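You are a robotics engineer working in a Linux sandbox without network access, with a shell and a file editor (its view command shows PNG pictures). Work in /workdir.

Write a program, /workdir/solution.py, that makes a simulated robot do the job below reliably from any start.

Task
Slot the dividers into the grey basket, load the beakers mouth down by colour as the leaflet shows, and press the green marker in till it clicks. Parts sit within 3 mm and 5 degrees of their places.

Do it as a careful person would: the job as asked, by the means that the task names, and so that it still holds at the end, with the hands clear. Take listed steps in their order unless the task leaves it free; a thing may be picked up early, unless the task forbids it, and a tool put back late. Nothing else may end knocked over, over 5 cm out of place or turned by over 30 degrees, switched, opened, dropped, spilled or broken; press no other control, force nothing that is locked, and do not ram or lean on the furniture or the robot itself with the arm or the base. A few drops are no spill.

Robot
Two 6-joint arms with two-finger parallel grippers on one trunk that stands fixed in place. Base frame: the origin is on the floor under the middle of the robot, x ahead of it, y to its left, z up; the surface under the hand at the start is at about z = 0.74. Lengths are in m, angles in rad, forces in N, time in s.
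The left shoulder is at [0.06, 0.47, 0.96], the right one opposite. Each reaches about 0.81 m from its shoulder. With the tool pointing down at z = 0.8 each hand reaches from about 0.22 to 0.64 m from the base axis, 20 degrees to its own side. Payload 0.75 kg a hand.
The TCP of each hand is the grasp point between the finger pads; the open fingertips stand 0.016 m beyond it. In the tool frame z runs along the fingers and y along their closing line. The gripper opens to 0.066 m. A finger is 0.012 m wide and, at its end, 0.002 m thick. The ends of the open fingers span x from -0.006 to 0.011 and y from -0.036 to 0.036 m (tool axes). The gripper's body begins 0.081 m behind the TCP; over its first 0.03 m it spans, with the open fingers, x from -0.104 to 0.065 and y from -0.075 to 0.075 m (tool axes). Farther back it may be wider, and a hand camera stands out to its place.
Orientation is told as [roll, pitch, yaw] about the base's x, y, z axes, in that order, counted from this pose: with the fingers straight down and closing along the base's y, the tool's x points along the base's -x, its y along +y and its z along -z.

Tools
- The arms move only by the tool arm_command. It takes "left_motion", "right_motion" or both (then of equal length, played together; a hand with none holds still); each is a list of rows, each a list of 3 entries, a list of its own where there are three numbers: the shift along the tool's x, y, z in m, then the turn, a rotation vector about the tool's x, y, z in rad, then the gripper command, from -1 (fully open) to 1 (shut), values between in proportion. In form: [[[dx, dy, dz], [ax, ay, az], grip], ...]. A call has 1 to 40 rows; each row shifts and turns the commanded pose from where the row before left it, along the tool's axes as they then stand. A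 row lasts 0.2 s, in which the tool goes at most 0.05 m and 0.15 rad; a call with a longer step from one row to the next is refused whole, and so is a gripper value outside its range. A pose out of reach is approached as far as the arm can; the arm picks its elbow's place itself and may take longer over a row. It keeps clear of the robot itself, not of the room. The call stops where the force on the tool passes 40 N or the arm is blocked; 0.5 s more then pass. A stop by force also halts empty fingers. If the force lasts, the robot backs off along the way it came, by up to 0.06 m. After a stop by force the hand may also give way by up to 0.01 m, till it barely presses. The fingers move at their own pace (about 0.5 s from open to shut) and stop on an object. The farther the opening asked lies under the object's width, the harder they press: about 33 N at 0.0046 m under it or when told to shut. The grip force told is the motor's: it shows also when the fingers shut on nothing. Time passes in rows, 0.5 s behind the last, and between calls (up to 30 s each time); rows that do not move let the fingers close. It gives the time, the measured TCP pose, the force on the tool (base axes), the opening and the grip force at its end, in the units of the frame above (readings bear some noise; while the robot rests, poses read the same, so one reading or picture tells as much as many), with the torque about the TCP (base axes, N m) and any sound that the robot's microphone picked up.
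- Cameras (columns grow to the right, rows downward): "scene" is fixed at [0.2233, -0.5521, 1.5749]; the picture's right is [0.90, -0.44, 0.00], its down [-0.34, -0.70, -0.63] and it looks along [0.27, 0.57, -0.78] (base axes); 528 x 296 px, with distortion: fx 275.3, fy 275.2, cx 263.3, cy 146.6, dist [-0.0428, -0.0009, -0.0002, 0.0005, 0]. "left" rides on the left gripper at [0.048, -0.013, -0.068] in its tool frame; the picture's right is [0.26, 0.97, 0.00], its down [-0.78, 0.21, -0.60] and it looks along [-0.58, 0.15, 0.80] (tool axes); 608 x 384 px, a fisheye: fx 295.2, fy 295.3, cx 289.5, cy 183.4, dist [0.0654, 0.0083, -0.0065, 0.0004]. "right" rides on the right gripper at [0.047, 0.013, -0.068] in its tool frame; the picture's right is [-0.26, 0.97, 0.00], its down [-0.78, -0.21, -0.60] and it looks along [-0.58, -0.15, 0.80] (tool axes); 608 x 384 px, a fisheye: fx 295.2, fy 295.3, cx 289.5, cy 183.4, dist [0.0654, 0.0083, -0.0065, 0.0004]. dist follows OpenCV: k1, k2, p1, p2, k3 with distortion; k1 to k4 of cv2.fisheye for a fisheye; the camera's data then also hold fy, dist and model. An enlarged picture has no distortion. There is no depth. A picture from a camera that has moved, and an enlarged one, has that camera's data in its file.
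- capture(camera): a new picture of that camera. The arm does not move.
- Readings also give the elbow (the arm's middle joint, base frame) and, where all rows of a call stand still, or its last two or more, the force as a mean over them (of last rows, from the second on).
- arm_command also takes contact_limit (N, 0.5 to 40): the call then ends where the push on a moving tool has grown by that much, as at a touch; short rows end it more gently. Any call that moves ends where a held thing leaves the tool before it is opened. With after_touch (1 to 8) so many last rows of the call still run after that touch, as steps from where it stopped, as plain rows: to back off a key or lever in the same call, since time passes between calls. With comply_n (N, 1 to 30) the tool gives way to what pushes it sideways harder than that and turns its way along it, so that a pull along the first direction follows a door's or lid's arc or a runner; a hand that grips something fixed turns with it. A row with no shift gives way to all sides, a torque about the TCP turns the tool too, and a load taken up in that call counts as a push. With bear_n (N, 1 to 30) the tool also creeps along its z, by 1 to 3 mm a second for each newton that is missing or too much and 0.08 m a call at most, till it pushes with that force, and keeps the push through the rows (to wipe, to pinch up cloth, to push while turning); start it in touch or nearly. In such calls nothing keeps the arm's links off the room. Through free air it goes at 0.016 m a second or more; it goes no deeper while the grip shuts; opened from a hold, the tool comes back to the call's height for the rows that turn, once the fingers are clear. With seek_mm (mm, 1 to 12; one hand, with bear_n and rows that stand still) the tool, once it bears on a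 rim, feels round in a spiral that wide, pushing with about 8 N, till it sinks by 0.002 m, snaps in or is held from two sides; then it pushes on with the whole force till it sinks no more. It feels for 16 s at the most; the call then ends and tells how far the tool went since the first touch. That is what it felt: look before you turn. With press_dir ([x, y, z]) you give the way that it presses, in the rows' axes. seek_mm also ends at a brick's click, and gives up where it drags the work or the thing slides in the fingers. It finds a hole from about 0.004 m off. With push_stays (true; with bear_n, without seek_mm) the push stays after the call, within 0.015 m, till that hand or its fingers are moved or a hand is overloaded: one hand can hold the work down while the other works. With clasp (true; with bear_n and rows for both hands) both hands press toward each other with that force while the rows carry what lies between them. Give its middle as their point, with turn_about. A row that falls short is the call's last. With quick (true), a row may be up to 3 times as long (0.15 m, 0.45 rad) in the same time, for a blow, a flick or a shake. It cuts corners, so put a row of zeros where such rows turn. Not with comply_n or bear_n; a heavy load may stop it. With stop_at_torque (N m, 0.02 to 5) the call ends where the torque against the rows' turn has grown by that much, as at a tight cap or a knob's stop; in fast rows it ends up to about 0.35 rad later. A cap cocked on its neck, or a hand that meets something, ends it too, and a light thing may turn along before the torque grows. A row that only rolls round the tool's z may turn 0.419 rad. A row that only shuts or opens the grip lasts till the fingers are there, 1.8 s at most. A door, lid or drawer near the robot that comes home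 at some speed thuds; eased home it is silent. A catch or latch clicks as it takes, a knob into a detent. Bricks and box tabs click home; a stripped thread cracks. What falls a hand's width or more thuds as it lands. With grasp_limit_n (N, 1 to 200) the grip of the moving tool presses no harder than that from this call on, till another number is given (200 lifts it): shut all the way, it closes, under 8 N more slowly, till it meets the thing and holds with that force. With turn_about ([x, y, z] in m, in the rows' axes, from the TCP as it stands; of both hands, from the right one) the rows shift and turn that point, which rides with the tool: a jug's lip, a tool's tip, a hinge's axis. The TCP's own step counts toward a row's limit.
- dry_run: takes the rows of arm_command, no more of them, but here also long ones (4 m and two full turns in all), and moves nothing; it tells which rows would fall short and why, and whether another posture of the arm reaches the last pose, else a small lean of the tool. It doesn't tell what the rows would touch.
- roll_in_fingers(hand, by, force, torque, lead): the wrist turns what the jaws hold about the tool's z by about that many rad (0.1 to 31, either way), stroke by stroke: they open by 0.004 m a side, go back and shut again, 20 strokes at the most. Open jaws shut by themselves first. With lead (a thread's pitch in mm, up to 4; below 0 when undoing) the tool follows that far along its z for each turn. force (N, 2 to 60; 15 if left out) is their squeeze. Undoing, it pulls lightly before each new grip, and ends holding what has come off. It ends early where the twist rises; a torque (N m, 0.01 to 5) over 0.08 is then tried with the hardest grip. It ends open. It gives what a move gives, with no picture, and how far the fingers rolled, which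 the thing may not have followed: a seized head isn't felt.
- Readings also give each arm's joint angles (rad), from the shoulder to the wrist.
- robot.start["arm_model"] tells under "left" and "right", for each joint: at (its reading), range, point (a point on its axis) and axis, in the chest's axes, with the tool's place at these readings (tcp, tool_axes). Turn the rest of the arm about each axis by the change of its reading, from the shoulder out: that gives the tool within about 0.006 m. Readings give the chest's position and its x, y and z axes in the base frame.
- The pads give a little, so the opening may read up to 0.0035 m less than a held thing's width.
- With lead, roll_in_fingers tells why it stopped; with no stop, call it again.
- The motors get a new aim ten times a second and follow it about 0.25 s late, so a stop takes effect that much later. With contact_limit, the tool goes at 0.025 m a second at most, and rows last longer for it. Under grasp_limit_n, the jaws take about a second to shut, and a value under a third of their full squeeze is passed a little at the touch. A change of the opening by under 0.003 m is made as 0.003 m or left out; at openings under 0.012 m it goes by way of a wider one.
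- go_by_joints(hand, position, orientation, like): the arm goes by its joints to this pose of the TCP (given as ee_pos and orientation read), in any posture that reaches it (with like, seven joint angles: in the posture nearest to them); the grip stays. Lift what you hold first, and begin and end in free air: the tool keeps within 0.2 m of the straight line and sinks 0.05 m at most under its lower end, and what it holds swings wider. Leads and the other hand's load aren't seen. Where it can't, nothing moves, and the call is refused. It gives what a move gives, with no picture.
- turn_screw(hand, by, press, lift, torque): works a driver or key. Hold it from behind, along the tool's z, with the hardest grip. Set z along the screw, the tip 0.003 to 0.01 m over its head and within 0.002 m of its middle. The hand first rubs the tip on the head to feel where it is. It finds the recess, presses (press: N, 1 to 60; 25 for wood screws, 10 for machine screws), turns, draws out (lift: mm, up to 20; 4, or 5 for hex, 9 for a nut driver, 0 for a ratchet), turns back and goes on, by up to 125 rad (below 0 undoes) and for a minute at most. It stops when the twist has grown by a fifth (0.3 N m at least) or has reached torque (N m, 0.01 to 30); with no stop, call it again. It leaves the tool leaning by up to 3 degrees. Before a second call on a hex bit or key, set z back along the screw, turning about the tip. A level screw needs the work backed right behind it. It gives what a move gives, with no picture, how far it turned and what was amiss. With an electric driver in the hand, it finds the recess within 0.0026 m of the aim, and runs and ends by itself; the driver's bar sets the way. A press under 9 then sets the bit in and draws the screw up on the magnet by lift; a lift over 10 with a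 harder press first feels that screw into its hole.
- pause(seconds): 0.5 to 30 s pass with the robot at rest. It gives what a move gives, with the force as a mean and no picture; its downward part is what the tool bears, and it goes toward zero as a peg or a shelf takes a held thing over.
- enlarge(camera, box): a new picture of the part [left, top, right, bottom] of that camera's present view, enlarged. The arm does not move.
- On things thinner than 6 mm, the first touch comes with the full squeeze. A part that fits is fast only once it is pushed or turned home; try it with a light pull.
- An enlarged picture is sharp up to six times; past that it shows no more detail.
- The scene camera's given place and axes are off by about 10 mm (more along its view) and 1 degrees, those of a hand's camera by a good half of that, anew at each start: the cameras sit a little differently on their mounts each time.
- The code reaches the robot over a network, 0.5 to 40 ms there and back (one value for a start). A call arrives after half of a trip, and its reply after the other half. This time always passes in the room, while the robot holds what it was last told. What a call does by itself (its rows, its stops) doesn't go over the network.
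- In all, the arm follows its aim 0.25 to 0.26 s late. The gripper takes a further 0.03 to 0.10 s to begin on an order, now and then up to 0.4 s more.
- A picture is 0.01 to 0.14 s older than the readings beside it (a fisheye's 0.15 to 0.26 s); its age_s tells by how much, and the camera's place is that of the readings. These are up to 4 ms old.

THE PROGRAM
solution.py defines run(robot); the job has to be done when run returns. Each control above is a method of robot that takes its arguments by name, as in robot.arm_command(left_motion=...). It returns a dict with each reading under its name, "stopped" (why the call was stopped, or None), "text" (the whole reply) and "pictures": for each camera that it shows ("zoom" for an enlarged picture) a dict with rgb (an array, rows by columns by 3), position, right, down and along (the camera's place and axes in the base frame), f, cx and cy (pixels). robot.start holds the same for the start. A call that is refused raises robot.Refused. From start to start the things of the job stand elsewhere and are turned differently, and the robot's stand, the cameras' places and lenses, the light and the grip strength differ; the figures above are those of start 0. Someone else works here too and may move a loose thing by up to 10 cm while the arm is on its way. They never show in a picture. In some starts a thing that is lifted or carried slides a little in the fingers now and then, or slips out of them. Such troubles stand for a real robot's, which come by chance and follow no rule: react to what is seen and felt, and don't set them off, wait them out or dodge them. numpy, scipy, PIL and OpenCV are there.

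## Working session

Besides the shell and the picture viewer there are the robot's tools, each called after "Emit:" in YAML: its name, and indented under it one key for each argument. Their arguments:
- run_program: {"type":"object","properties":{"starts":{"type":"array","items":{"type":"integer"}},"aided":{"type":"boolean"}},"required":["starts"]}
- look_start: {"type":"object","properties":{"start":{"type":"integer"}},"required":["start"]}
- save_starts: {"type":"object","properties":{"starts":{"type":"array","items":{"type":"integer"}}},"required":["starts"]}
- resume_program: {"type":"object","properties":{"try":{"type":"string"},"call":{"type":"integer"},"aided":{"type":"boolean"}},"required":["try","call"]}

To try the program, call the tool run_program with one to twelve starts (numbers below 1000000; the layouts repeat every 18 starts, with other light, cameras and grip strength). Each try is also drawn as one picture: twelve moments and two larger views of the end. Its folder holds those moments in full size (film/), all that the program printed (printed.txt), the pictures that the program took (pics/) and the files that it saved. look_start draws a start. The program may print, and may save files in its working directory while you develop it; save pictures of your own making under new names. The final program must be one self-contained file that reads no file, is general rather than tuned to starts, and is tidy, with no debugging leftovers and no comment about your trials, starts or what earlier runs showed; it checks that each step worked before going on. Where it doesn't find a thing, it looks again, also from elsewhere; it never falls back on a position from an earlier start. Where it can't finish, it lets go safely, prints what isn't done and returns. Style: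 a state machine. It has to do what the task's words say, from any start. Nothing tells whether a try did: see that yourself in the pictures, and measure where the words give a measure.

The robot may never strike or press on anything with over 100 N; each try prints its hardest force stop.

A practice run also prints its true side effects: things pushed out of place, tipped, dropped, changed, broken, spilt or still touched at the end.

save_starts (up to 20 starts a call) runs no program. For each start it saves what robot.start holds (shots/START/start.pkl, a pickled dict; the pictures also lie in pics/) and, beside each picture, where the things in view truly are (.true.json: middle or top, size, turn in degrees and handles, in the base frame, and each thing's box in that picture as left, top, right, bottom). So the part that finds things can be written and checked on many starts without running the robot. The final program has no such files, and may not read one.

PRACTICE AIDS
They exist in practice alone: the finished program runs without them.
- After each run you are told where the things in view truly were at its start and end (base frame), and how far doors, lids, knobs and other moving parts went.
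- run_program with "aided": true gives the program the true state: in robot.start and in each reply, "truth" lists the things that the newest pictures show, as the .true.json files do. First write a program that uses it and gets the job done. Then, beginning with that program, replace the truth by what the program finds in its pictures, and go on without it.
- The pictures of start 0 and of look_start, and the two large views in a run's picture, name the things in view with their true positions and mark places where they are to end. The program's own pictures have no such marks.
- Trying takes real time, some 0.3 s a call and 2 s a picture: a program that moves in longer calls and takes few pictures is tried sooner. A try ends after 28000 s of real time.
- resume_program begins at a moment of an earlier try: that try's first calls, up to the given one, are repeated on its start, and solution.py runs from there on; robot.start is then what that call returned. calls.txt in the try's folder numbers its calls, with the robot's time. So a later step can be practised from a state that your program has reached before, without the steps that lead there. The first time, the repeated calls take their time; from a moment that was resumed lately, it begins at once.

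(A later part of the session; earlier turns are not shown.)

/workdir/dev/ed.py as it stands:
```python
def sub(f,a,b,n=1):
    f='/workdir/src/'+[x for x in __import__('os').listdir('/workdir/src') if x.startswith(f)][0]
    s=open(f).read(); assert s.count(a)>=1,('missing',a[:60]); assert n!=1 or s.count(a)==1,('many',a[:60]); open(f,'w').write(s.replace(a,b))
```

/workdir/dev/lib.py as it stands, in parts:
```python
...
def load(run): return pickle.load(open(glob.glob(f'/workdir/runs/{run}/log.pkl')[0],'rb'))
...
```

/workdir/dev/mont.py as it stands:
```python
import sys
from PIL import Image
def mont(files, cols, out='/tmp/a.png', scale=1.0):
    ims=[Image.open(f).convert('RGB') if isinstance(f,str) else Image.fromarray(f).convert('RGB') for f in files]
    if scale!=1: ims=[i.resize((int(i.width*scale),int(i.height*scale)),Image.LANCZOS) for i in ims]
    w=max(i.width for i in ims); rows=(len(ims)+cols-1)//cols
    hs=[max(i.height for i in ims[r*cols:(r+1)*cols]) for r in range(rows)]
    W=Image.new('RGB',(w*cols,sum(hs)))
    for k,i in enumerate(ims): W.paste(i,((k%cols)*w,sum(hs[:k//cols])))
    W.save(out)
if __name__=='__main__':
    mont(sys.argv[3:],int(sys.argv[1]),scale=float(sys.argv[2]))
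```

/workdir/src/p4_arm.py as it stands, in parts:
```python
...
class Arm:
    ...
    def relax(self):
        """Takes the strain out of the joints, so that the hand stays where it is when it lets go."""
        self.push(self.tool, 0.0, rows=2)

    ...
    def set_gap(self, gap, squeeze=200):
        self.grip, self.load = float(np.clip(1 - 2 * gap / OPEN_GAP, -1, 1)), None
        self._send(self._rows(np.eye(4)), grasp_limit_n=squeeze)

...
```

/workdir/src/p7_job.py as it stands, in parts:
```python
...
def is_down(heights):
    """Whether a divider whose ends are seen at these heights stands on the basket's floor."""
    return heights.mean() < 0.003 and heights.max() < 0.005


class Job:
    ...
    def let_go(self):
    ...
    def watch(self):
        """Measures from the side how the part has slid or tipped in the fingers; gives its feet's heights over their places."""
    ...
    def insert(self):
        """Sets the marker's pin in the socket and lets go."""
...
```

```bash
cd /workdir; grep -h TRUTH runs/039*/say.txt; grep -c UNEXP runs/039*/say.txt | grep -v ':0'; awk '/move .* green marker/{f=1} f' runs/039_start1025/say.txt | cut -c1-190 | head -150
```

```text
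   0.0 TRUTH 0.2 0.6 0.8 1.0 1.8 0.6 1.6 0.7 0.2 0.7 1.6 1.0 0.3 1.2
   0.0 TRUTH 0.3 0.2 0.7 1.2 1.1 1.5 1.2 0.6 0.5 1.5 0.4 0.0 1.4 14.7/89
   0.0 TRUTH 0.4 0.9 1.2 0.4 2.3 1.2 1.3 0.9 0.6 1.7 0.5 1.3 1.1 0.8
   0.0 TRUTH 0.6 1.9 1.3 0.9 2.0 1.3 1.6 0.2 1.6 2.0 1.6 1.2 2.6 1.0/2
   0.0 TRUTH 0.1 1.6 0.6 0.5 1.2 1.5 1.5 2.4 1.7 0.1 0.9 0.9 1.5 1.1
   0.0 TRUTH 1.1 0.5 0.9 0.6 0.5 0.6 1.7 1.1 0.1 1.2 1.4 0.6 1.8 0.6/4
   0.0 TRUTH 0.7 0.4 0.4 0.8 1.4 1.0 1.3 0.1 0.6 1.8 0.8 1.4 1.5 0.8
   0.0 TRUTH 0.2 0.6 1.0 0.8 1.6 1.6 0.9 1.9 1.3 1.0 2.0 1.0 1.2 1.2/2
   0.0 TRUTH 1.5 0.6 0.8 0.8 1.2 0.7 1.6 1.1 0.1 1.3 0.3 1.5 2.2 1.4
   0.0 TRUTH 0.8 0.6 0.8 1.0 1.5 0.4 1.4 1.3 1.0 2.3 1.6 0.0 1.3 0.5/2
   0.0 TRUTH 0.8 0.2 1.0 1.1 2.8 1.6 2.2 0.6 0.8 1.9 0.8 0.5 1.1 0.6
   0.0 TRUTH 0.8 0.9 0.9 0.8 0.8 0.6 1.0 0.3 1.5 0.4 1.1 0.5 0.3 0.9
1073.0 move left green marker from [280.04 205.3  754.  ] to [386.16 -82.21 792.  ] final tilt -0.35
1073.0 PICK
1086.2   sight green marker 0.97 120 [1. 1.] [-0.36 -0.59  0.    0.    0.   -0.  ] True
1089.5   settle 1 [ 0.01  1.93 -3.96]
1095.8   settle 5 [0.74 0.55 0.53]
1096.8   gap 20.5 [ 0.53  0.64  0.93 -1.01 -0.01  0.31]
1098.3 INSERT
1111.3   basket left 0.50 55 [-0.97 -1.71  0.2  -0.11  0.43 13.18]
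1112.5   basket left 0.68 66 [ 0.72 -0.96  1.52 -0.2   0.73  0.93] closer
1113.9   held left 0.81 124 [ 0.24  0.39  0.54  1.62 -0.47 -0.  ]
1120.1   settle 3 [ 0.58 -0.46  0.91]
1121.1   basket left 0.00 0 [0. 0. 0. 0. 0. 0.]
1122.3   basket right 0.57 141 [-1.77  0.05  5.01  0.05  0.08  1.68]
1123.5   basket right 0.71 196 [-1.41  1.34  1.43 -2.78  3.23  2.59] closer
1125.0   held left 0.96 141 [-0.01 -0.    0.06  0.72  0.63  0.  ]
1128.2   settle 3 [ 0.01 -0.3  -1.08]
1135.0   held left 0.93 139 [-0.02  0.    0.05  1.44 -1.09 -0.  ]
1135.0   in [-0.53  0.99 -6.69  9.38  4.77  0.77] [-0.96 -0.54  6.74]
1139.4 press 1 cost -0.3 lean 0.00 [ 0.    1.13 -0.46] 0.08986465844665037 [0.01]
1139.4 PRESS
1158.1   basket right 0.80 110 [ 0.   -0.23  0.25 -1.37  0.48  6.08]
1158.1   socket 0.06 23 [ 0.74 -0.47 -2.37] [ 1.74 -1.05]
1159.4   basket left 0.88 265 [ 0.78  0.77 -0.57  0.13  1.26  0.22]
1159.4   socket 0.16 18 [0.3  0.37 3.49] [0.38 0.45]
1159.4 TROUBLE the marker has not clicked 
1159.4 RECOVER
1170.4   basket left 0.79 185 [ 0.04 -0.03 -0.91  0.51  1.95 -2.6 ]
1170.4 CHOOSE
1170.4 INSPECT
1173.5   basket left 0.80 143 [-0.14 -0.84 -0.69  0.26  0.16  2.69]
1173.5   sight blue beaker 0.81 129 [1. 1.] [-0.07 -0.06  0.    0.    0.   -0.  ] True
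1173.5   sight yellow beaker 0.92 134 [1. 1.] [-0.24 -0.04  0.    0.    0.    0.  ] True
1173.5   sight yellow beaker 0.88 91 [1. 1.] [-0.33 -0.37  0.    0.    0.    0.01] True
1173.5   sight blue beaker 0.84 92 [1. 1.] [ 0.01 -0.18  0.    0.    0.   -0.  ] True
1177.2   basket left 0.80 139 [ 0.14  0.12 -0.94  0.08 -0.4  -0.54]
1177.2   sight blue beaker 0.90 144 [1. 1.] [-0.24 -0.17  0.    0.    0.   -0.  ] True
1177.2   sight yellow beaker 0.98 129 [1. 1.] [-0.64  0.12  0.    0.    0.    0.  ] True
1187.2   basket right 0.87 172 [ 0.4   0.18  0.25 -1.06  0.09 -1.05]
1187.2   sight green marker 0.41 23 [0.04 1.  ] [ 4.77  7.9   0.    0.    0.   -0.  ] False
1187.2   sight green marker 0.70 35 [0.08 1.  ] [-4.13 -2.33  0.    0.    0.   -0.  ] True
1187.2 found green marker [407.01 -73.62 760.  ]
1187.2   sight red beaker 0.77 117 [1. 1.] [-0.01  0.12  0.    0.    0.   -0.  ] True
1190.3   basket right 0.81 197 [-0.24  0.26  0.01 -0.81  0.6   2.23]
1190.3   sight red beaker 0.89 128 [1. 1.] [-0.25  0.18  0.    0.    0.   -0.  ] True
1190.3   sight red beaker 0.96 105 [0.92 1.  ] [-0.03 -0.01  0.    0.    0.    0.  ] True
1190.3 CHOOSE
1190.3 FINISH
1195.1 basket away [ 0.6  -0.38] 0.3911624200204977
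   0.0 TRUTH 0.3 0.2 0.7 1.2 1.1 1.5 1.2 0.6 0.5 1.5 0.4 0.0 1.4 14.7/89
   0.0 wall 788
```

```bash
cd /workdir/dev; S=0.8 python3 v.py 039_start1025 1113.9 1123.5 1125.0 1135.0 1158.1 1159.4 1170.4 1187.2 1190.3; cat v.py; grep -n "\[" ../runs/039_start1025/say.txt | awk '$1>1130' | grep "\[left\|\[right\|\[seco" | head
```

```text
# v.py run t1 t2 ... : pictures at these times with the fits made in them
from lib import *
log=load(sys.argv[1]); V=[e for e in log if e[0]=='view']; F=fits_of(log); ims=[]
for a in sys.argv[2:]:
    t=float(a); e=min(V,key=lambda e:abs(e[4]['clock']-t)); v=view_of(e); im=bright(v.rgb,0.65).copy()
    for f in F:
        if f[0] is e:
            p=make(f[1],f[3]); v2=v; T=inverse(f[4] if len(f)>4 else v.pose)@p.T
            for u in v.project(apply(T,p.visible(v,T,[]).point)): im[int(u[1]+.5):int(u[1]+2.5),int(u[0]+.5):int(u[0]+2.5)]=(255,0,255) if 'red' not in p.name else (0,255,255)
    cv2.putText(im,'%s %.1f'%(e[1],e[4]['clock']),(4,16),0,0.55,(0,255,0),2); ims.append(im)
mont(ims,3 if len(ims)!=4 else 2,scale=float(os.environ.get('S',0.9)))
```

View /tmp/a.png

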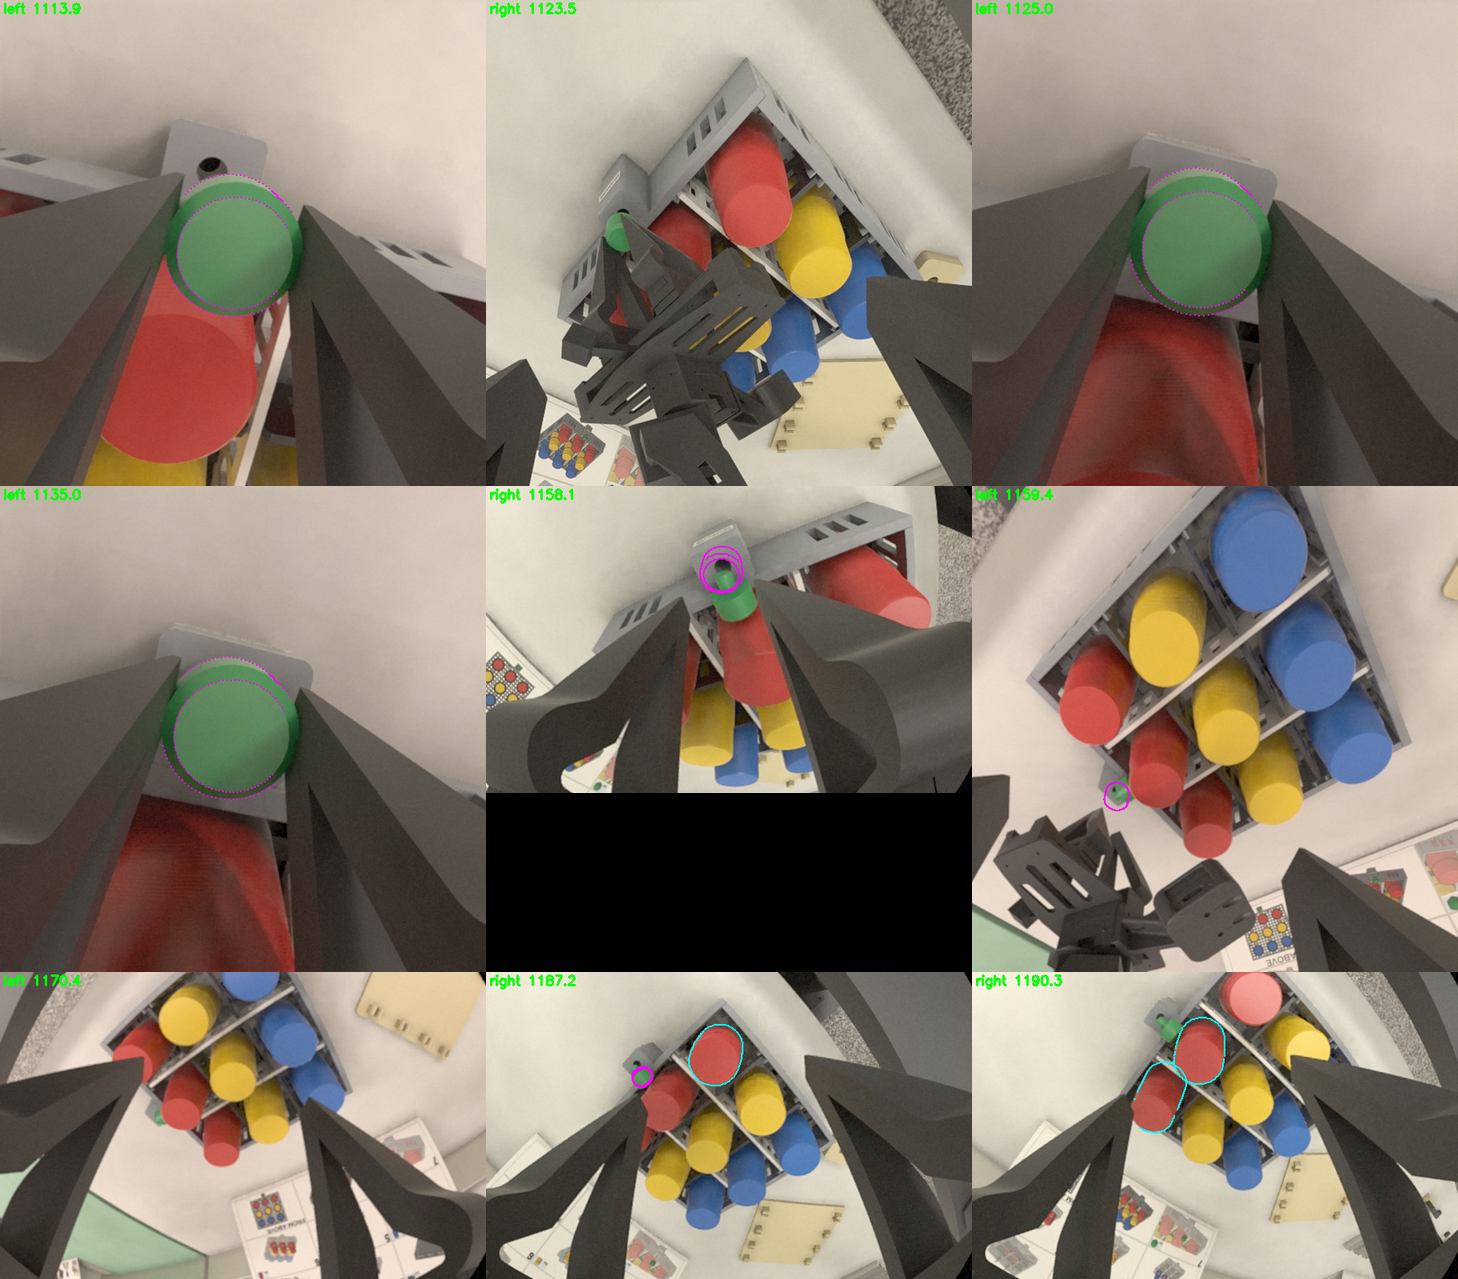

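```bash
cd /workdir; grep -n "PIN_LENGTH\b.*=\|MARKER_STROKE.*=\|CAP_PROFILE.*=\|SOCKET.*=\|^BOSS\|^PINCH\|^FINGERTIP" src/p[1-4]*; cd dev; cat > /tmp/t1.py <<'E'
from lib import *
import sys
log=load(sys.argv[1]); t0,t1=float(sys.argv[2]),float(sys.argv[3])
np.set_printoptions(precision=1,suppress=True,linewidth=200)
for e in log:
    if e[0]=='call' and t0<=e[3]['clock']<=t1:
        r=e[3]; s='left'
        print('%.1f'%r['clock'],e[1],e[2],np.array(r[s+'_ee_pos'])*1e3,np.degrees(r[s+'_orientation']),r[s+'_ft_force'],'%.1f'%(r[s+'_finger_gap']*1e3),r.get('heard'))
    if e[0]=='view' and t0<=e[4]['clock']<=t1 and e[5]:
        print('   view',e[1],[(x['name'][:12],np.array(x['centre'])*1e3,x['tilt'],x['yaw']) for x in e[5] if 'green' in x['name'] or 'basket' in x['name']])
        print('     est',[(n,T[:3,3]*1e3) for n,T in e[4]['parts'] if 'green' in n or 'basket' in n])
E
PYTHONPATH=. python3 /tmp/t1.py 039_start1025 1113 1159; cd ..; for f in runs/03[679]*/say.txt; do awk '/INSERT/{f=1} f&&/  in \[/{print FILENAME, $0}' $f; done | sed 's/runs.//; s/.say.txt//' | cut -c1-120
```

```text
src/p1_geometry.py:29:BOSS = np.array([[-0.015, -0.136, 0.0], [0.015, -0.110, RIM]])
src/p1_geometry.py:30:SOCKET = np.array([0.0, -0.123, RIM])
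src/p1_geometry.py:31:SOCKET_RADIUS = 0.00475
src/p1_geometry.py:44:CAP_PROFILE = ((0.011, 0.0), (0.011, 0.013), (0.009, 0.015))
src/p1_geometry.py:45:PIN_LENGTH = 0.010
src/p1_geometry.py:46:MARKER_STROKE = 0.006
src/p1_geometry.py:50:PINCH = np.array([0.0015, 0.0, 0.011])
src/p1_geometry.py:51:FINGERTIP = np.array([0.002, 0.0, 0.0155])
036_start1000 1365.1   in [-0.46  0.82 -4.12 12.92 10.73 -1.39] [ 0.54 -0.7   4.78]
036_start1002 1320.5   in [-0.92  2.07 -4.76 11.18  5.08 -2.17] [ 2.62 -1.28  4.73]
036_start1003 1466.6   in [-0.43  0.69 -4.51  4.97  7.56  3.6 ] [ 0.63 -0.3   4.44]
036_start1004 1303.7   in [-0.44  0.39 -6.52  2.25  2.89 -1.78] [ 0.57 -0.09  6.41]
036_start1005 1605.1   in [ 0.86 -0.67 -5.29  6.38 10.49 -1.37] [0.24 0.76 5.3 ]
036_start1006 1321.6   in [-0.54  0.61 -5.15 10.45  8.12  0.11] [ 0.65 -0.28  5.27]
036_start1007 1071.5   in [-0.12  0.45 -4.54  7.61  1.82 -5.13] [-0.36 -0.18  4.56]
036_start1008 1215.9   in [-0.82  0.86 -5.07  7.18  6.2   2.41] [ 1.17 -0.63  5.19]
036_start1009 1158.4   in [-1.05  0.63 -4.71 -2.27 12.    1.24] [-0.82  0.82  4.78]
036_start1010 1521.9   in [-0.55  0.51 -9.91 14.85 10.06 -4.83] [ 0.07 -0.68 10.03]
036_start1010 1541.5   in [-0.87  0.82 -5.43  7.43  0.05 -1.13] [ 0.14 -0.96  5.51]
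036_start1011 1274.3   in [-0.69  0.68 -7.66  4.1   5.99  1.43] [ 1.21 -0.07  7.47]
036_start1011 1290.1   in [-0.29  0.93 -7.66  3.04  1.02  1.07] [ 0.88 -0.47  7.56]
036_start1011 1307.0   in [ -0.77   0.95 -10.69  10.88   7.5    0.18] [ 1.66 -0.22 10.41]
036_start1011 1356.5   in [-0.08  0.89 -5.18  7.94  9.7   5.87] [ 0.55 -0.57  4.93]
037_start1012 1293.8   in [-0.73 -0.25 -5.06  3.44 13.23  0.3 ] [0.07 0.76 5.07]
037_start1013 1337.0   in [-0.8   0.28 -5.67  2.61  5.2   3.36] [0.58 0.53 5.69]
037_start1014 1400.0   in [-0.44  0.24 -5.52 -1.74 -2.16 -1.67] [0.08 0.11 5.61]
037_start1015 1293.1   in [-0.72  0.53 -4.78  2.6   3.14 -1.77] [1.16 0.01 4.83]
037_start1016 1149.6   in [-0.26  0.56 -4.63  5.66  2.75 -2.8 ] [ 0.5  -0.17  4.08]
037_start1017 1208.4   in [-0.94  0.07 -5.77  1.29  7.13  0.99] [0.06 0.8  5.82]
037_start1018 1560.6   in [-1.12  0.88 -4.73  3.97  5.56 -1.48] [ 1.31 -0.38  5.07]
037_start1019 1320.8   in [-0.24  0.46 -4.41  8.08  6.81 -0.11] [-0.14 -0.01  4.74]
037_start1020 1262.5   in [-0.98  0.75 -5.29 15.54 11.33 -1.88] [ 0.2  -0.17  5.38]
037_start1021 1428.7   in [-0.49  0.17 -4.56  5.58  5.75 -1.49] [ 0.35 -0.07  5.25]
037_start1022 1215.2   in [-0.47  0.92 -4.77  9.45  6.93  2.87] [ 1.09 -0.35  4.77]
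037_start1023 1485.9   in [-0.26  0.66 -7.41 15.82 13.83 -2.17] [-1.82 -0.59  7.47]
037_start1023 1508.5   in [ 0.03 -0.05 -4.5  18.14  9.    0.59] [-1.44  0.11  5.06]
039_start1024 1387.5   in [-1.61  1.16 -5.49  4.51  4.2   1.6 ] [0.37 0.01 5.39]
039_start1025 1135.0   in [-0.53  0.99 -6.69  9.38  4.77  0.77] [-0.96 -0.54  6.74]
039_start1026 1467.4   in [-0.3   0.2  -4.97  7.52  5.52 -2.89] [ 0.37 -0.06  4.92]
039_start1027 1236.9   in [-0.65  0.79 -7.46  9.   12.32  2.08] [-0.42  0.93  7.42]
039_start1027 1251.2   in [-0.45  0.97 -5.76  9.32  3.29 -0.18] [-0.28  1.05  5.84]
039_start1028 1441.3   in [-1.19  1.07 -4.88 11.83  6.56 -0.7 ] [-1.06 -1.39  4.96]
039_start1029 1341.4   in [-1.08 -0.04 -6.48  8.29 12.03  0.7 ] [-0.31 -0.48  6.55]
039_start1030 1418.7   in [-0.94 -0.06 -4.28  3.55  8.72  0.06] [-0.01  0.9   4.36]
039_start1031 1303.6   in [-1.85  1.01 -3.32  4.57  7.22  1.04] [2.23 1.01 3.39]
039_start1032 1347.7   in [-1.41  0.13 -4.69  2.55  8.15 -1.42] [1.23 0.65 4.7 ]
039_start1033 1459.0   in [-0.35  0.39 -3.79  5.66  5.94 -1.06] [ 0.53 -0.13  3.78]
039_start1034 1354.1   in [-0.34  0.88 -5.21  6.11  2.19 -1.03] [ 1.06 -0.52  5.65]
039_start201 1330.1   in [-0.66  0.58 -4.93  5.84  9.73 -0.37] [ 0.76 -0.19  4.9 ]Traceback (most recent call last):
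  File "/tmp/t1.py", line 1, in <module>
    from lib import *
  File "/workdir/dev/lib.py", line 3, in <module>
    for _f in sorted(glob.glob('/workdir/src/p*.py')): exec(compile(open(_f).read(), _f, 'exec'))
                                                       ~~~~^^^^^^^^^^^^^^^^^^^^^^^^^^^^^^^^^^^^^^
  File "/workdir/src/p1_geometry.py", line 11, in <module>
    import cv2
ModuleNotFoundError: No module named 'cv2'
```

```bash
cd /workdir/dev; cp /tmp/t1.py t_m.py; python3 t_m.py 039_start1025 1113 1159 | cut -c1-220
```

```text
1113.9 pause {'seconds': 0.5} [381.7 -80.9 882.6] [-2.3 19.1 86.1] [-0.2, 0.3, 0.1] 20.5 None
   view left [('grey beaker ', array([392.,  25., 766.]), 0, -3.0), ('green marker', array([384., -81., 865.]), 0, 10.0)]
     est [('basket', array([392.3,  39.7, 740. ])), ('green marker', array([384.7, -79.3, 863.2]))]
1115.3 arm_command {'left_motion': 2} [383.3 -83.7 880.1] [-2.4 19.1 85.8] [-5.9, 8.6, -0.8] 20.5 None
1117.3 arm_command {'left_motion': 7} [383.4 -83.  824.1] [-2.6 19.1 85.7] [0.0, 1.3, 1.3] 20.5 None
1118.2 arm_command {'left_motion': 2} [383.9 -85.2 824.5] [-3.  19.6 85.1] [1.3, -2.5, -0.3] 20.5 None
1119.2 arm_command {'left_motion': 2} [383.5 -84.7 824.8] [-2.6 19.5 85.7] [-0.1, 0.1, -2.6] 20.5 None
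1120.1 arm_command {'left_motion': 2} [383.2 -84.6 825.9] [-2.8 19.5 85.3] [2.8, -4.2, -2.3] 20.5 None
1121.1 pause {'seconds': 0.5} [383.3 -84.8 826.4] [-2.8 19.5 85.3] [2.7, -5.2, -1.5] 20.5 None
   view left [('grey beaker ', array([392.,  25., 766.]), 0, -3.0), ('green marker', array([386., -84., 809.]), 0, 10.0)]
     est [('basket', array([392.3,  39.7, 740. ])), ('green marker', array([386.5, -83. , 807.6]))]
1122.3 pause {'seconds': 0.5} [383.6 -84.7 826.9] [-2.8 19.6 85.3] [3.2, -2.9, -2.5] 20.5 None
   view right [('grey beaker ', array([392.,  25., 766.]), 0, -3.0), ('green marker', array([386., -85., 810.]), 0, 10.0)]
     est [('basket', array([392.3,  39.7, 740. ])), ('green marker', array([386.5, -83. , 807.6]))]
1123.5 pause {'seconds': 0.5} [383.4 -85.3 827.7] [-2.9 19.6 85.3] [0.7, -1.2, -1.9] 20.5 None
   view right [('grey beaker ', array([392.,  25., 766.]), 0, -3.0), ('green marker', array([387., -85., 810.]), 0, 10.0)]
     est [('basket', array([392.3,  39.7, 740. ])), ('green marker', array([386.5, -83. , 807.6]))]
1125.0 pause {'seconds': 0.5} [383.7 -85.2 828.5] [-2.9 19.7 85.2] [1.2, -2.1, -0.9] 20.5 None
   view left [('grey beaker ', array([392.,  25., 766.]), 0, -3.0), ('green marker', array([387., -85., 811.]), 1, 10.0)]
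     est [('basket', array([392.3,  39.7, 740. ])), ('green marker', array([386.9, -83.4, 809.7]))]
1126.3 arm_command {'left_motion': 2} [383.8 -85.8 823.7] [-3.3 20.1 85.1] [1.2, -3.6, 0.7] 20.5 None
1127.3 arm_command {'left_motion': 2} [384.  -85.6 823.1] [-3.1 20.1 85.3] [1.8, -2.3, 0.4] 20.5 None
1128.2 arm_command {'left_motion': 2} [383.7 -84.6 824.8] [-2.9 19.8 85.2] [4.1, -5.6, -0.6] 20.5 None
1129.2 arm_command {'left_motion': 2} [384.7 -84.  821.9] [-3.  19.3 85.3] [-5.4, 7.7, 0.4] 20.5 None
1130.2 arm_command {'left_motion': 2} [384.1 -86.2 821.4] [-2.7 19.5 85.3] [-5.3, 9.3, 2.0] 20.5 None
1131.1 arm_command {'left_motion': 2} [383.9 -85.6 818.4] [-3.  19.7 85. ] [5.5, -8.2, -2.5] 20.5 None
1132.0 arm_command {'left_motion': 2} [384.2 -85.9 817.4] [-2.8 19.8 85.6] [-6.6, 10.1, 7.2] 20.5 None
1133.0 arm_command {'left_motion': 2} [384.2 -85.7 817.4] [-3.  20.  85.2] [5.0, -6.7, 2.1] 20.5 None
1133.9 arm_command {'left_motion': 2} [384.1 -85.8 817.4] [-3.  20.  85.2] [-0.5, 0.1, 3.9] 20.5 None
1135.0 pause {'seconds': 0.5} [384.1 -85.8 817.4] [-3.  20.  85.2] [-0.7, 0.9, 4.0] 20.5 None
   view left [('grey beaker ', array([392.,  24., 766.]), 0, -3.0), ('green marker', array([387., -85., 800.]), 1, 10.0)]
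     est [('basket', array([392.3,  39.7, 740. ])), ('green marker', array([387.4, -84.1, 798.7]))]
1136.5 arm_command {'left_motion': 3} [384.7 -87.4 822.7] [-3.  20.3 85.1] [-0.8, 0.7, -0.1] 20.5 None
1137.4 arm_command {'left_motion': 1, 'grasp_limit_n': 200} [385.5 -86.9 822.8] [-3.3 20.2 84.9] [-0.9, 2.9, 1.2] 28.5 None
1139.4 arm_command {'left_motion': 7} [386.4 -87.  847.2] [-3.2 19.9 85.2] [0.5, 1.0, -3.3] 28.5 None
1141.8 arm_command {'left_motion': 9} [386.2 -83.3 959.2] [-5.1 22.6 85. ] [3.4, -5.0, -1.3] 28.5 None
1146.8 arm_command {'left_motion': 22} [ 369.1  473.4 1013.6] [ 1.3 -1.5 -1.4] [3.9, -0.7, -0.6] 28.5 None
1148.9 arm_command {'right_motion': 7} [ 368.7  473.7 1013.5] [ 1.4 -1.4 -1.4] [3.4, -0.1, -0.7] 28.5 None
1151.0 arm_command {'right_motion': 8} [ 368.3  473.8 1013.5] [ 1.4 -1.4 -1.4] [2.8, 0.7, 0.8] 28.5 None
1155.2 arm_command {'left_motion': 18} [ 302.2   61.4 1063. ] [  2.7 -12.8 -57.2] [-2.7, 5.1, -2.0] 66.0 None
1156.2 arm_command {'right_motion': 2} [ 302.2   61.3 1063.2] [  2.7 -12.8 -57.2] [-2.6, 5.1, -2.3] 66.0 None
1157.1 arm_command {'right_motion': 1, 'grasp_limit_n': 200} [ 302.2   61.1 1063.3] [  2.7 -12.8 -57.2] [-2.3, 4.5, -2.0] 66.0 None
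1158.1 pause {'seconds': 0.5} [ 302.2   61.  1063.5] [  2.7 -12.8 -57.2] [-1.5, 4.4, -2.4] 66.0 None
   view right [('grey beaker ', array([392.,  24., 766.]), 0, -2.0), ('green marker', array([389., -74., 803.]), 91, -5.0)]
     est [('basket', array([392.3,  39.7, 740. ])), ('green marker', array([387. , -83.2, 798. ]))]
```

```bash
cd /workdir/dev; cat > t_lag2.py <<'E'
from lib import *
log=load(sys.argv[1]); t0,t1=float(sys.argv[2]),float(sys.argv[3]); t=0
np.set_printoptions(precision=2,suppress=True,linewidth=200)
for e in log:
    if e[0]=='call': t=e[3]['clock']; r=e[3]
    if e[0]=='note' and e[1]=='lag' and t0<=t<=t1 and e[2]=='left':
        print('%.1f'%t, 'q',np.degrees(e[3]),'lag',np.degrees(e[4]-e[3]), 'z %.1f'%(r['left_ee_pos'][2]*1e3), r['left_ft_force'])
E
python3 t_lag2.py 039_start1025 1085 1142
cat > t_relax.py <<'E'
from lib import *
np.set_printoptions(precision=1,suppress=True,linewidth=200)
for run in sorted(glob.glob('/workdir/runs/03[679]_*')):
    log=load(os.path.basename(run)); state=''; calls=[]; out=[]
    for e in log:
        if e[0]=='note' and e[1]=='say':
            w=e[2].split()
            if len(w)==2 and w[1].isupper(): state=w[1]
        if e[0]=='call':
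            calls.append(e)
            if state in('INSERT','SLOT') and 'grasp_limit_n' in e[2] and calls[-2][1]=='arm_command':
                s=[k for k in e[2] if 'motion' in k][0][:-7]
                p=[np.array(c[3][s+'_ee_pos'])*1e3 for c in calls[-3:]]
                out.append('%s %s %s'%(state[0],p[1]-p[0],p[2]-p[1]) if state=='INSERT' else 'S %.1f'%(p[1]-p[0])[2])
    print(os.path.basename(run)[4:],' | '.join(out))
E
python3 t_relax.py
```

```text
1088.6 q [ 42.12  24.86 111.75  16.42  56.96  39.71] lag [ 0.07  0.73  0.29 -0.38 -0.44  0.66] z 799.9 [-1.8, -0.3, 2.1]
1089.5 q [ 42.12  23.74 111.78  16.41  56.82  40.19] lag [-0.08 -0.88 -0.56 -0.42 -0.08  0.55] z 806.4 [1.1, -0.3, -2.6]
1091.1 q [ 41.97  28.64 112.31  17.38  52.25  38.59] lag [ 0.03  1.31 -0.1  -0.32 -0.09  0.08] z 772.0 [0.8, -0.8, 2.1]
1092.0 q [ 42.03  28.84 112.19  17.41  52.31  38.33] lag [ 0.08  1.13 -0.76 -0.51  0.2   0.34] z 771.2 [-2.8, 3.3, 1.9]
1093.0 q [ 42.13  28.91 111.87  17.59  52.55  38.37] lag [-0.14 -1.39 -0.51 -0.64  0.07  0.4 ] z 771.9 [-0.3, -0.5, -2.1]
1093.9 q [ 42.07  28.78 111.88  17.62  52.47  38.32] lag [-0.15 -1.31  0.21 -0.79  0.03  0.46] z 772.6 [2.7, -3.3, -2.9]
1094.9 q [ 42.11  28.71 111.98  17.37  52.62  38.56] lag [-0.23 -0.03  0.18 -0.6   0.07  0.19] z 772.8 [2.2, -1.2, -1.5]
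1095.8 q [ 42.05  28.87 111.96  17.39  52.49  38.47] lag [-0.18  1.04 -0.22 -0.71 -0.22  0.24] z 771.8 [-1.0, 0.9, 1.7]
1096.8 q [ 42.05  28.95 111.91  17.39  52.47  38.45] lag [-0.17  0.95 -0.17 -0.71 -0.2   0.26] z 771.4 [-1.4, 2.5, 4.9]
1098.3 q [ 41.97  24.95 111.63  16.55  55.85  39.83] lag [-0.15 -1.11 -0.51 -0.71  0.48  0.67] z 798.8 [1.5, -1.0, -2.1]
1101.1 q [ 41.79   7.92 101.19  13.31  81.7   48.65] lag [ 0.19 -0.78 -0.99 -0.5   0.41  0.38] z 959.7 [0.0, 0.1, -3.6]
1105.2 q [ 56.41  54.54  25.37   9.67  81.47 143.25] lag [ 0.31 -0.1   1.13 -0.31 -1.05  0.2 ] z 951.7 [0.3, 0.0, 1.7]
1106.9 q [ 56.76  54.89  37.06  10.03  71.19 141.42] lag [ 0.15  0.73  0.27  0.01 -0.55 -0.4 ] z 885.5 [1.7, -1.4, 2.1]
1115.3 q [ 56.76  56.64  34.64  10.04  72.16 141.2 ] lag [ 0.07  0.61 -0.16 -0.17 -0.53 -0.15] z 880.1 [-5.9, 8.6, -0.8]
1117.3 q [ 56.75  58.61  41.57  10.56  63.31 139.47] lag [ 0.07  0.83 -0.04  0.18 -0.53 -0.5 ] z 824.1 [0.0, 1.3, 1.3]
1118.2 q [ 56.79  58.69  41.45  10.73  62.76 138.87] lag [ 0.08 -0.57 -0.53 -0.   -0.28  0.06] z 824.5 [1.3, -2.5, -0.3]
1119.2 q [ 56.76  58.75  41.24  10.84  63.19 139.4 ] lag [-0.01 -1.92 -0.2   0.04 -0.35 -0.21] z 824.8 [-0.1, 0.1, -2.6]
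1120.1 q [ 56.79  58.54  41.44  10.81  63.15 139.07] lag [ 0.03 -1.76 -0.65 -0.11 -0.09 -0.16] z 825.9 [2.8, -4.2, -2.3]
1126.3 q [ 56.81  58.26  42.6   10.94  61.48 138.7 ] lag [ 0.01  1.21 -1.72 -0.21  0.85  0.43] z 823.7 [1.2, -3.6, 0.7]
1127.3 q [ 56.75  58.44  42.32  11.03  61.73 138.83] lag [-0.03  0.75 -0.57 -0.06  0.22  0.15] z 823.1 [1.8, -2.3, 0.4]
1128.2 q [ 56.71  58.41  41.99  11.02  62.49 138.73] lag [ 0.08 -0.37 -0.46 -0.32 -0.3   0.12] z 824.8 [4.1, -5.6, -0.6]
1129.2 q [ 56.73  58.9   41.48  10.54  62.75 139.06] lag [ 0.17  1.11 -1.13  0.02  0.26  0.18] z 821.9 [-5.4, 7.7, 0.4]
1130.2 q [ 56.78  59.56  40.29  10.84  63.31 139.07] lag [ 0.22  0.75  0.05 -0.02 -0.81  0.2 ] z 821.4 [-5.3, 9.3, 2.0]
1131.1 q [ 56.76  59.19  41.67  10.99  62.03 138.5 ] lag [ 0.21 -1.49  0.12 -0.09 -0.23  0.25] z 818.4 [5.5, -8.2, -2.5]
1132.0 q [ 56.76  59.36  41.54  10.98  61.95 139.09] lag [ 0.2   0.84  0.75 -0.14 -0.67 -0.14] z 817.4 [-6.6, 10.1, 7.2]
1133.0 q [ 56.71  59.06  42.19  11.18  61.4  138.52] lag [ 0.25 -1.45  0.73 -0.16 -0.61 -0.06] z 817.4 [5.0, -6.7, 2.1]
1133.9 q [ 56.72  59.07  42.17  11.18  61.41 138.54] lag [ 0.24 -0.37  1.34 -0.36 -1.06 -0.01] z 817.4 [-0.5, 0.1, 3.9]
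1136.5 q [ 56.69  59.09  41.16  11.34  62.19 138.51] lag [ 0.08 -0.42  0.77 -0.34 -1.    0.01] z 822.7 [-0.8, 0.7, -0.1]
1137.4 q [ 56.7   58.97  41.38  11.02  61.99 138.48] lag [ 0.07 -0.3   0.56 -0.02 -0.81  0.04] z 822.8 [-0.9, 2.9, 1.2]
1139.4 q [ 56.69  58.1   38.31  10.47  66.1  139.63] lag [ 0.06 -2.45 -0.02 -0.19 -0.08  0.05] z 847.2 [0.5, 1.0, -3.3]
1141.8 q [ 56.46  52.46  28.51   9.97  78.1  142.14] lag [ 0.1  -1.26 -1.52 -0.16  0.46  0.43] z 959.2 [3.4, -5.0, -1.3]
start1000 S 1.5 | S 0.0 | S -0.1 | S 0.1 | I [-0.2  0.  -0.2] [-0.7 -0.7 -0.5]
start1001 S 8.6 | S 0.2 | S 1.2 | S 0.3
start1002 S 0.2 | S 0.1 | S 0.1 | S 0.2 | I [-0.2  0.1  0.3] [ 0.  -0.1  0.1]
start1003 S 3.8 | S 0.0 | S 1.3 | S 0.4 | I [ 0.  -0.1  0.1] [0.  0.1 0.1]
start1004 S -0.2 | S -0.2 | S 0.1 | S -0.1 | I [-0.1  0.3  0.2] [ 0.  -0.1  0.2]
start1005 S 0.0 | S 0.2 | S 3.0 | S 0.6 | I [-0.1  0.   0.2] [-2.1  1.3 -3. ]
start1006 S 1.2 | S 2.6 | S -0.1 | S -0.1 | I [ 0.  -0.1  0.3] [1.9 0.2 0.2]
start1007 S 0.2 | S -0.2 | S 0.0 | S 0.4 | I [-0.1  0.2  0.9] [0.  0.  0.1]
start1008 S -0.2 | S 0.4 | S 0.2 | S 0.1 | I [0.  0.2 0.1] [0.  0.1 0. ]
start1009 S 4.0 | S 0.9 | S 0.1 | S 0.7 | I [-0.2  0.   0.1] [-0.7  1.1 -2.4]
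start1010 S 0.2 | S 0.2 | S 0.2 | S 0.2 | I [0.2 0.  0.1] [ 0.2  0.3 -0.2]
start1011 S 0.1 | S 1.7 | S 0.1 | S 0.1 | I [-0.3 -0.2  0. ] [-0.2 -0.2  0.1]
start1012 S -0.2 | S -0.1 | S 0.1 | S 0.0 | I [-0.1 -0.1 -0.2] [ 0.1  0.2 -0.1]
start1013 S 0.1 | S 4.2 | S 0.2 | S 0.1 | I [ 0.   0.  -0.2] [ 0.1 -0.2  0.1]
start1014 S -0.2 | S 0.4 | S 2.1 | S 0.0 | I [-0.2 -0.1  0.2] [0.4 0.6 0.2]
start1015 S 0.3 | S 0.7 | S 0.2 | S 0.0 | I [-0.1 -0.1 -0.1] [ 0.3 -0.9  0. ]
start1016 S 0.6 | S 0.1 | S 0.1 | S 0.0 | I [-0.1  0.   0. ] [ 0.3 -0.6  0.1]
start1017 S 0.2 | S -0.3 | S 0.1 | S 0.0 | I [-0.1  0.   0. ] [ 0.2 -0.1  0.2]
start1018 S 0.0 | S 0.2 | S 0.0 | S 0.1 | I [-0.2 -0.1  0.3] [ 0.1 -0.1  0.1]
start1019 S 0.4 | S 1.6 | S 2.6 | S 2.7 | I [0.  0.1 0.2] [0.1 0.2 0.2]
start1020 S 0.1 | S 0.2 | S 0.2 | S 0.1 | I [-0.1  0.1  0.2] [0.  0.1 0. ]
start1021 S 0.1 | S 1.3 | S 0.2 | S 0.2 | I [-0.1  0.1  0.5] [ 0.2 -0.1  0.1]
start1022 S -0.1 | S -0.2 | S 0.0 | S -0.2 | I [-0.1  0.  -0.1] [0.  0.  0.1]
start1023 S 6.7 | S 0.3 | S 0.6 | S 0.3 | I [-0.7  0.4  0.6] [ 1.1 -1.4  5.7]
start1024 S 0.1 | S 0.2 | S 3.4 | S 0.6 | I [-0.1  0.   0. ] [-0.1 -0.2  0.2]
start1025 S 0.7 | S 0.1 | S 0.1 | S 0.5 | I [ 0.6 -1.6  5.3] [0.8 0.5 0.1]
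start1026 S 1.3 | S 1.0 | S 0.1 | S 0.2 | I [-0.3  0.8  0.4] [0. 0. 0.]
start1027 S 0.0 | S 0.0 | S 0.1 | S -0.1 | I [0.  0.2 0.8] [ 1.9 -1.7  7.1]
start1028 S 0.5 | S 0.3 | S 0.2 | S 0.2 | I [0.1 0.  0.1] [ 0.   1.  -1.6]
start1029 S 0.0 | S 0.2 | S 0.1 | S 0.1 | I [-0.1 -0.2 -0.2] [ 0.  -0.1  0.1]
start1030 S 0.3 | S 0.4 | S 0.1 | S -0.1 | I [ 0.  -0.1 -0.1] [0.  0.3 0. ]
start1031 S 1.2 | S 0.2 | S 0.1 | S 0.2 | I [-0.1  0.  -0.1] [-0.4  0.4  0.2]
start1032 S 0.2 | S 0.2 | S 1.3 | S 0.3 | I [-0.1 -0.1  0. ] [-0.1 -0.3  0.1]
start1033 S 2.9 | S 0.0 | S 0.1 | S 0.0 | I [-0.2 -0.1  0. ] [0.1 0.  0. ]
start1034 S 3.2 | S 0.5 | S 0.0 | S 0.3 | I [-0.1  0.1 -0.1] [0.  0.1 0. ]
start201 S 2.4 | S 0.0 | S 0.1 | S 0.0 | I [ 0.  -0.2  3.8] [ 0.1 -0.2 -3.4]
```

```bash
cd /workdir; python3 - <<'E'
import sys
sys.path.insert(0,'/workdir/dev')
from ed import sub
sub('p7', """        if not isinstance(part, Beaker):
            arm.relax()
        arm.set_gap(part.opening)
""", """        arm.set_gap(part.opening)
""")
sub('p7', """                if is_down(self.watch()):
                    return self.let_go()
""", """                if is_down(self.watch()):
                    arm.relax()
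                    return self.let_go()
""")
E
cat dev/x5.py; cat dev/x6.py; cat build.sh
```

```text
# marker only
_empty = Job.empty_seats
Job.empty_seats = lambda self: [s for s in _empty(self) if 'marker' in s.name]
Job.inspect = lambda self: (setattr(self, 'inspected', True), State.CHOOSE)[1]
_costs = stance_costs
def stance_costs(arm, poses, gap, obstacles, spare=0.0):
    B = SCENE[0].basket.T
    if gap in (0, Marker.opening): obstacles = list(obstacles) + [Beaker('red', B @ s.T) for s in SEATS if 'beaker' in s.name]
    return _costs(arm, poses, gap, obstacles, spare)


# test harness: lets the first beaker of each colour fall, to practise standing it up again
_set_down = Job.set_down
_dropped = set()
def _dropping_set_down(self):
    scene, arm, part = self.scene, self.move.arm, self.move.part
    if part.colour in _dropped or (part.place[0] < 0.38 and not (part.colour != 'blue' and self.move.seat)) or abs(self.move.grasp[0, 2]) > 0.6:
        return _set_down(self)
    _dropped.add(part.colour)
    rng = np.random.default_rng(int(abs(part.place[0]) * 1e5))
    if part.colour != 'blue' and self.move.seat:
        scene.travel(arm, self.move.end @ self.move.grasp, 0.11)
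        arm.line(shift(0.022 * heading(np.array(rng.uniform(0, 6.3)))) @ arm.tool)
    else:
        arm.hoist(arm.tool, 0.025)
        for _ in range(50):
            goal = about(apply(arm.tool, PINCH), pose(rot(0.62 * heading(np.array(rng.uniform(0, 6.3)))))) @ arm.tool
            if arm.chain.slack(goal) > 0 and hand_room(goal[None], 0.06, [p for p in scene.parts if p is not part])[0] > 0.005:
                arm.line(goal); break
    say('TROUBLE', 'test drop')
    arm.grip = -1.0
    try:
        arm._send(arm._rows(np.eye(4)) * 3)
    except Slipped:
        pass
    arm.wait(1.0); arm.load = None
    self.last_seen = part.place; scene.things.remove(part)
    return State.RECOVER
Job.set_down = _dropping_set_down
#!/bin/bash
# build.sh            -> final program;  build.sh dev [extra.py] -> with logging (and another run())
cd /workdir
if [ "$1" = dev ]; then cat src/p*.py $2 dev/wrap.py > solution.py
else cat src/p*.py | grep -v -E '^\s*(say|note)\(' > solution.py; fi
python3 -m py_compile solution.py && rm -rf __pycache__ && wc -l solution.py
```

```bash
cd /workdir/dev; cat lib.py | head -60; cat ../runs/038_start201/pics/1023_left.json; cat ../runs/038_start201/pics/1004_left.json; grep -n "def locate_held" -A22 ../src/p3*; grep -n "^class Round" -A60 ../src/p3*
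```

```text
import sys, pickle, glob, time
sys.path.insert(0,'/workdir/dev')
for _f in sorted(glob.glob('/workdir/src/p*.py')): exec(compile(open(_f).read(), _f, 'exec'))
from mont import mont
np.set_printoptions(precision=2,suppress=True,linewidth=170)
def load(run): return pickle.load(open(glob.glob(f'/workdir/runs/{run}/log.pkl')[0],'rb'))
def rpose(r,h): return pose(Rotation.from_euler('xyz', r[h + '_orientation']).as_matrix() @ TOOL_DOWN, r[h + '_ee_pos'])
def true_basket(t):
    T=flat_pose(*t['centre'][:2],np.radians(t['yaw'])); return T@shift(0,0.013,0)
def draw(view, edges, T, im=None, col=(0,255,0), s=1):
    if im is None:
        im=view.rgb.copy(); im[view.blocked>0]=im[view.blocked>0]*0.7+np.array([40,0,40])
        if s!=1: im=cv2.resize(im,None,fx=s,fy=s,interpolation=cv2.INTER_CUBIC)
    uv=view.project(apply(T,edges.point))
    for u in uv[view.inside(uv,1)]:
        u=np.round((u+0.5)*s-0.5).astype(int); im[u[1],u[0]]=col
        if s>1: im[u[1]:u[1]+2,u[0]:u[0]+2]=col
    return im
CAMERA_MOUNT = {'left': pose(rot([-0.54395, -0.4188, 1.26416]), [0.0474, -0.0126, -0.0678]),
                'right': pose(rot([-0.44819, -0.5825, 1.75955]), [0.0474, 0.0126, -0.0678])}
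def last(s='*'): return sorted(glob.glob(f'/workdir/runs/*_start{s}'))[-1].split('/')[-1]
def view_of(e):
    p=dict(e[3]); p['rgb']=cv2.imdecode(p['rgb'],1); v=View(p); v.pose=e[4]['pose']; v.info=e[4]; block_fingers(v,e[4]['mount'],e[4]['gap']); return v
def fits_of(log):
    out=[];v=None
    for e in log:
        if e[0]=='view': v=e
        if e[0]=='note' and e[1]=='part': out.append((v,)+e[2:])
    return out
def make(name,T):
    return Divider(name.split()[0],T) if 'divider' in name else Marker(T) if 'marker' in name else Beaker(name.split()[0],T)
def bright(im,g=0.6): return np.uint8(255*(im/255.)**g)
import os
def say(*a):
    if os.environ.get('V'): print(*a)
def note(*a): pass
{"position": [0.3559, -0.0975, 0.9799], "right": [-0.2617, -0.952, 0.1589], "down": [-0.9245, 0.2, -0.3246], "along": [0.2773, -0.2318, -0.9324], "f": 295.2, "cx": 289.5, "cy": 183.4, "fy": 295.3, "dist": [0.0654, 0.0083, -0.0065, 0.0004], "model": "fisheye", "age_s": 0.172}{"position": [0.3765, -0.0548, 0.8563], "right": [0.755, 0.626, 0.1951], "down": [0.0326, -0.333, 0.9423], "along": [0.6548, -0.7052, -0.2718], "f": 295.2, "cx": 289.5, "cy": 183.4, "fy": 295.3, "dist": [0.0654, 0.0083, -0.0065, 0.0004], "model": "fisheye", "age_s": 0.164}114:    def locate_held(self, view, others, across):
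115-        """Fits the part as it may have slid and turned between the pads; across is the doubt along their closing line."""
116-        T, ticks, to_pinch = inverse(view.pose) @ self.T, np.arange(-7, 8), np.eye(6)
117-        to_pinch[:3, 3:] = np.cross(np.eye(3), self.pinch).T
118-        prior = to_pinch.T @ sureness(0.005, across, 0.005, 0.008, 0.08, 0.003) @ to_pinch
119-        fits = [self.refine(view, T, others, prior, 0.0025)]
120-        for step, tip_step in ((0.0018, self.tip_step), (0.003, 2.5 * self.tip_step)):
121-            moves = np.array([shift(step * x, 0, step * z) @ about(self.pinch, pose(rot([0, tip_step * tip, 0])))
122-                              for x, z, tip in itertools.product(ticks, ticks, ticks)])
123-            starts = self.search(view, T, others, moves, step, 2)
124-            fits += [self.refine(view, start, others, prior, 1.4 * step) for start in starts]
125-            fit = max(fits, key=lambda fit: fit.match + 0.03 * (fit is fits[0]))
126-            if fit.match > self.least_match + 0.1:
127-                break
128-        return view.pose @ fit.T, fit
129-
130-    def share(self, view, T, others, edges=None):
131-        """How many edges a view could show of the part at the pose T, and the share that it does show."""
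132-        edges = self.visible(view, T, others, edges)
133-        if not len(edges):
134-            return 0, 0.0
135-        uv, normal, signed = edge_frames(view, edges, T)
136-        near = max(1, view.focal[0] / 400)
375:class Round(Part):
376-    """A solid of revolution, told from its background by its colour.
377-
378-    Of its profile, pairs of radius and height, every second piece is a plain cone.
379-    """
380-
381-    faint, enough, tip_step, creases_within = 0.013, 0.1, 0.04, 0.0
382-    turns, tilts = np.arange(32) * np.pi / 16, np.arange(19) * 0.05
383-    least_match, least_count, play = 0.65, 30, (0.0, 0.004)
384-
385-    def __init__(self, name, colour, T, profile):
386-        super().__init__(name, T)
387-        self.colour, self.profile = colour, np.array(profile)
388-        self.height = self.profile[-1, 1]
389-        self.middle = self.height / 2 * UP
390-        self.boxes = [np.array([[-1, -1, 0], [1, 1, 0]]) * self.radius(0) + np.outer([0, self.height], UP)]
391-        self.width = 2 * self.radius(self.pinch[2])
392-
393-    def radius(self, z):
394-        return np.interp(z, self.profile[:, 1], self.profile[:, 0])
395-
396-    def image(self, view):
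397-        return np.maximum(view.colours.excess[self.colour], -0.02)
398-
399-    def edges(self, eye):
400-        """The outline, where a piece of the surface that faces the eye meets one that does not; from near, also creases."""
401-        bearing, spread = np.arctan2(eye[1], eye[0]), np.hypot(eye[0], eye[1]) + 1e-9
402-        corners = np.vstack([[0, 0], self.profile, [0, self.height]])
403-        normals = unit(np.diff(corners, axis=0))[:, ::-1] * [1, -1]
404-        bias = (normals * ([0, eye[2]] - corners[:-1])).sum(1)
405-        angles = (np.arange(96) + 0.5) * np.pi / 48
406-        facing = (np.outer(normals[:, 0] * spread, np.cos(angles)) + bias[:, None]) / np.linalg.norm(eye)
407-        edges = Edges()
408-        for k, (radius, z) in enumerate(self.profile):
409-            edges.arc(radius, z, bearing + angles[facing[k] * facing[k + 1] < 0], -1)
410-            if np.linalg.norm(eye) < self.creases_within:
411-                edges.arc(radius, z, bearing + angles[facing[k:k + 2].min(0) > 0.15], 0, 0.3)
412-        for k in range(1, len(self.profile), 2):
413-            cosine = -bias[k] / (normals[k, 0] * spread)
414-            for out in heading(bearing + np.arccos(cosine) * np.array([1, -1])) if abs(cosine) < 1 else ():
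415-                edges.line(*(radius * out + z * UP for radius, z in corners[k:k + 2]), corners[1, 0] / 12, bright=-out)
416-        return edges
417-
418-    def coloured(self, view, others):
419-        """How much of the part's top (or middle, if it lies) a view could show, and the share of that which has its colour."""
420-        ring = self.radius(self.height) * heading(np.arange(12) * np.pi / 6)
421-        top = np.vstack([0.3 * ring, 0.7 * ring]) + (self.middle if self.toppled else self.height * UP)
422-        uv = self.probe(view, others, top)
423-        return len(uv) / len(top), lookup(np.float32(view.colours.mask(self.colour)), uv).mean() if len(uv) else 0.0
424-
425-    def hides(self, points, eye):
426-        way = eye - points
427-        nearest = -(points[:, :2] * way[:, :2]).sum(1) / ((way[:, :2] ** 2).sum(1) + 1e-12)
428-        ends = (np.array([[0], [self.height]]) - points[:, 2]) / (way[:, 2] + 1e-12)
429-        first, last = np.maximum(ends.min(0), 0), np.minimum(ends.max(0), 1)
430-        closest = points + way * np.clip(nearest, first, last)[:, None]
431-        return (first < last) & (np.hypot(*closest.T[:2]) < self.radius(closest[:, 2]) + 0.002)
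432-
433-    def clearance(self, points):
434-        x, y, z = np.moveaxis(apply(inverse(self.T), points), -1, 0)
435-        return np.maximum(np.hypot(x, y) - self.radius(z), np.maximum(z - self.height, -z))
```

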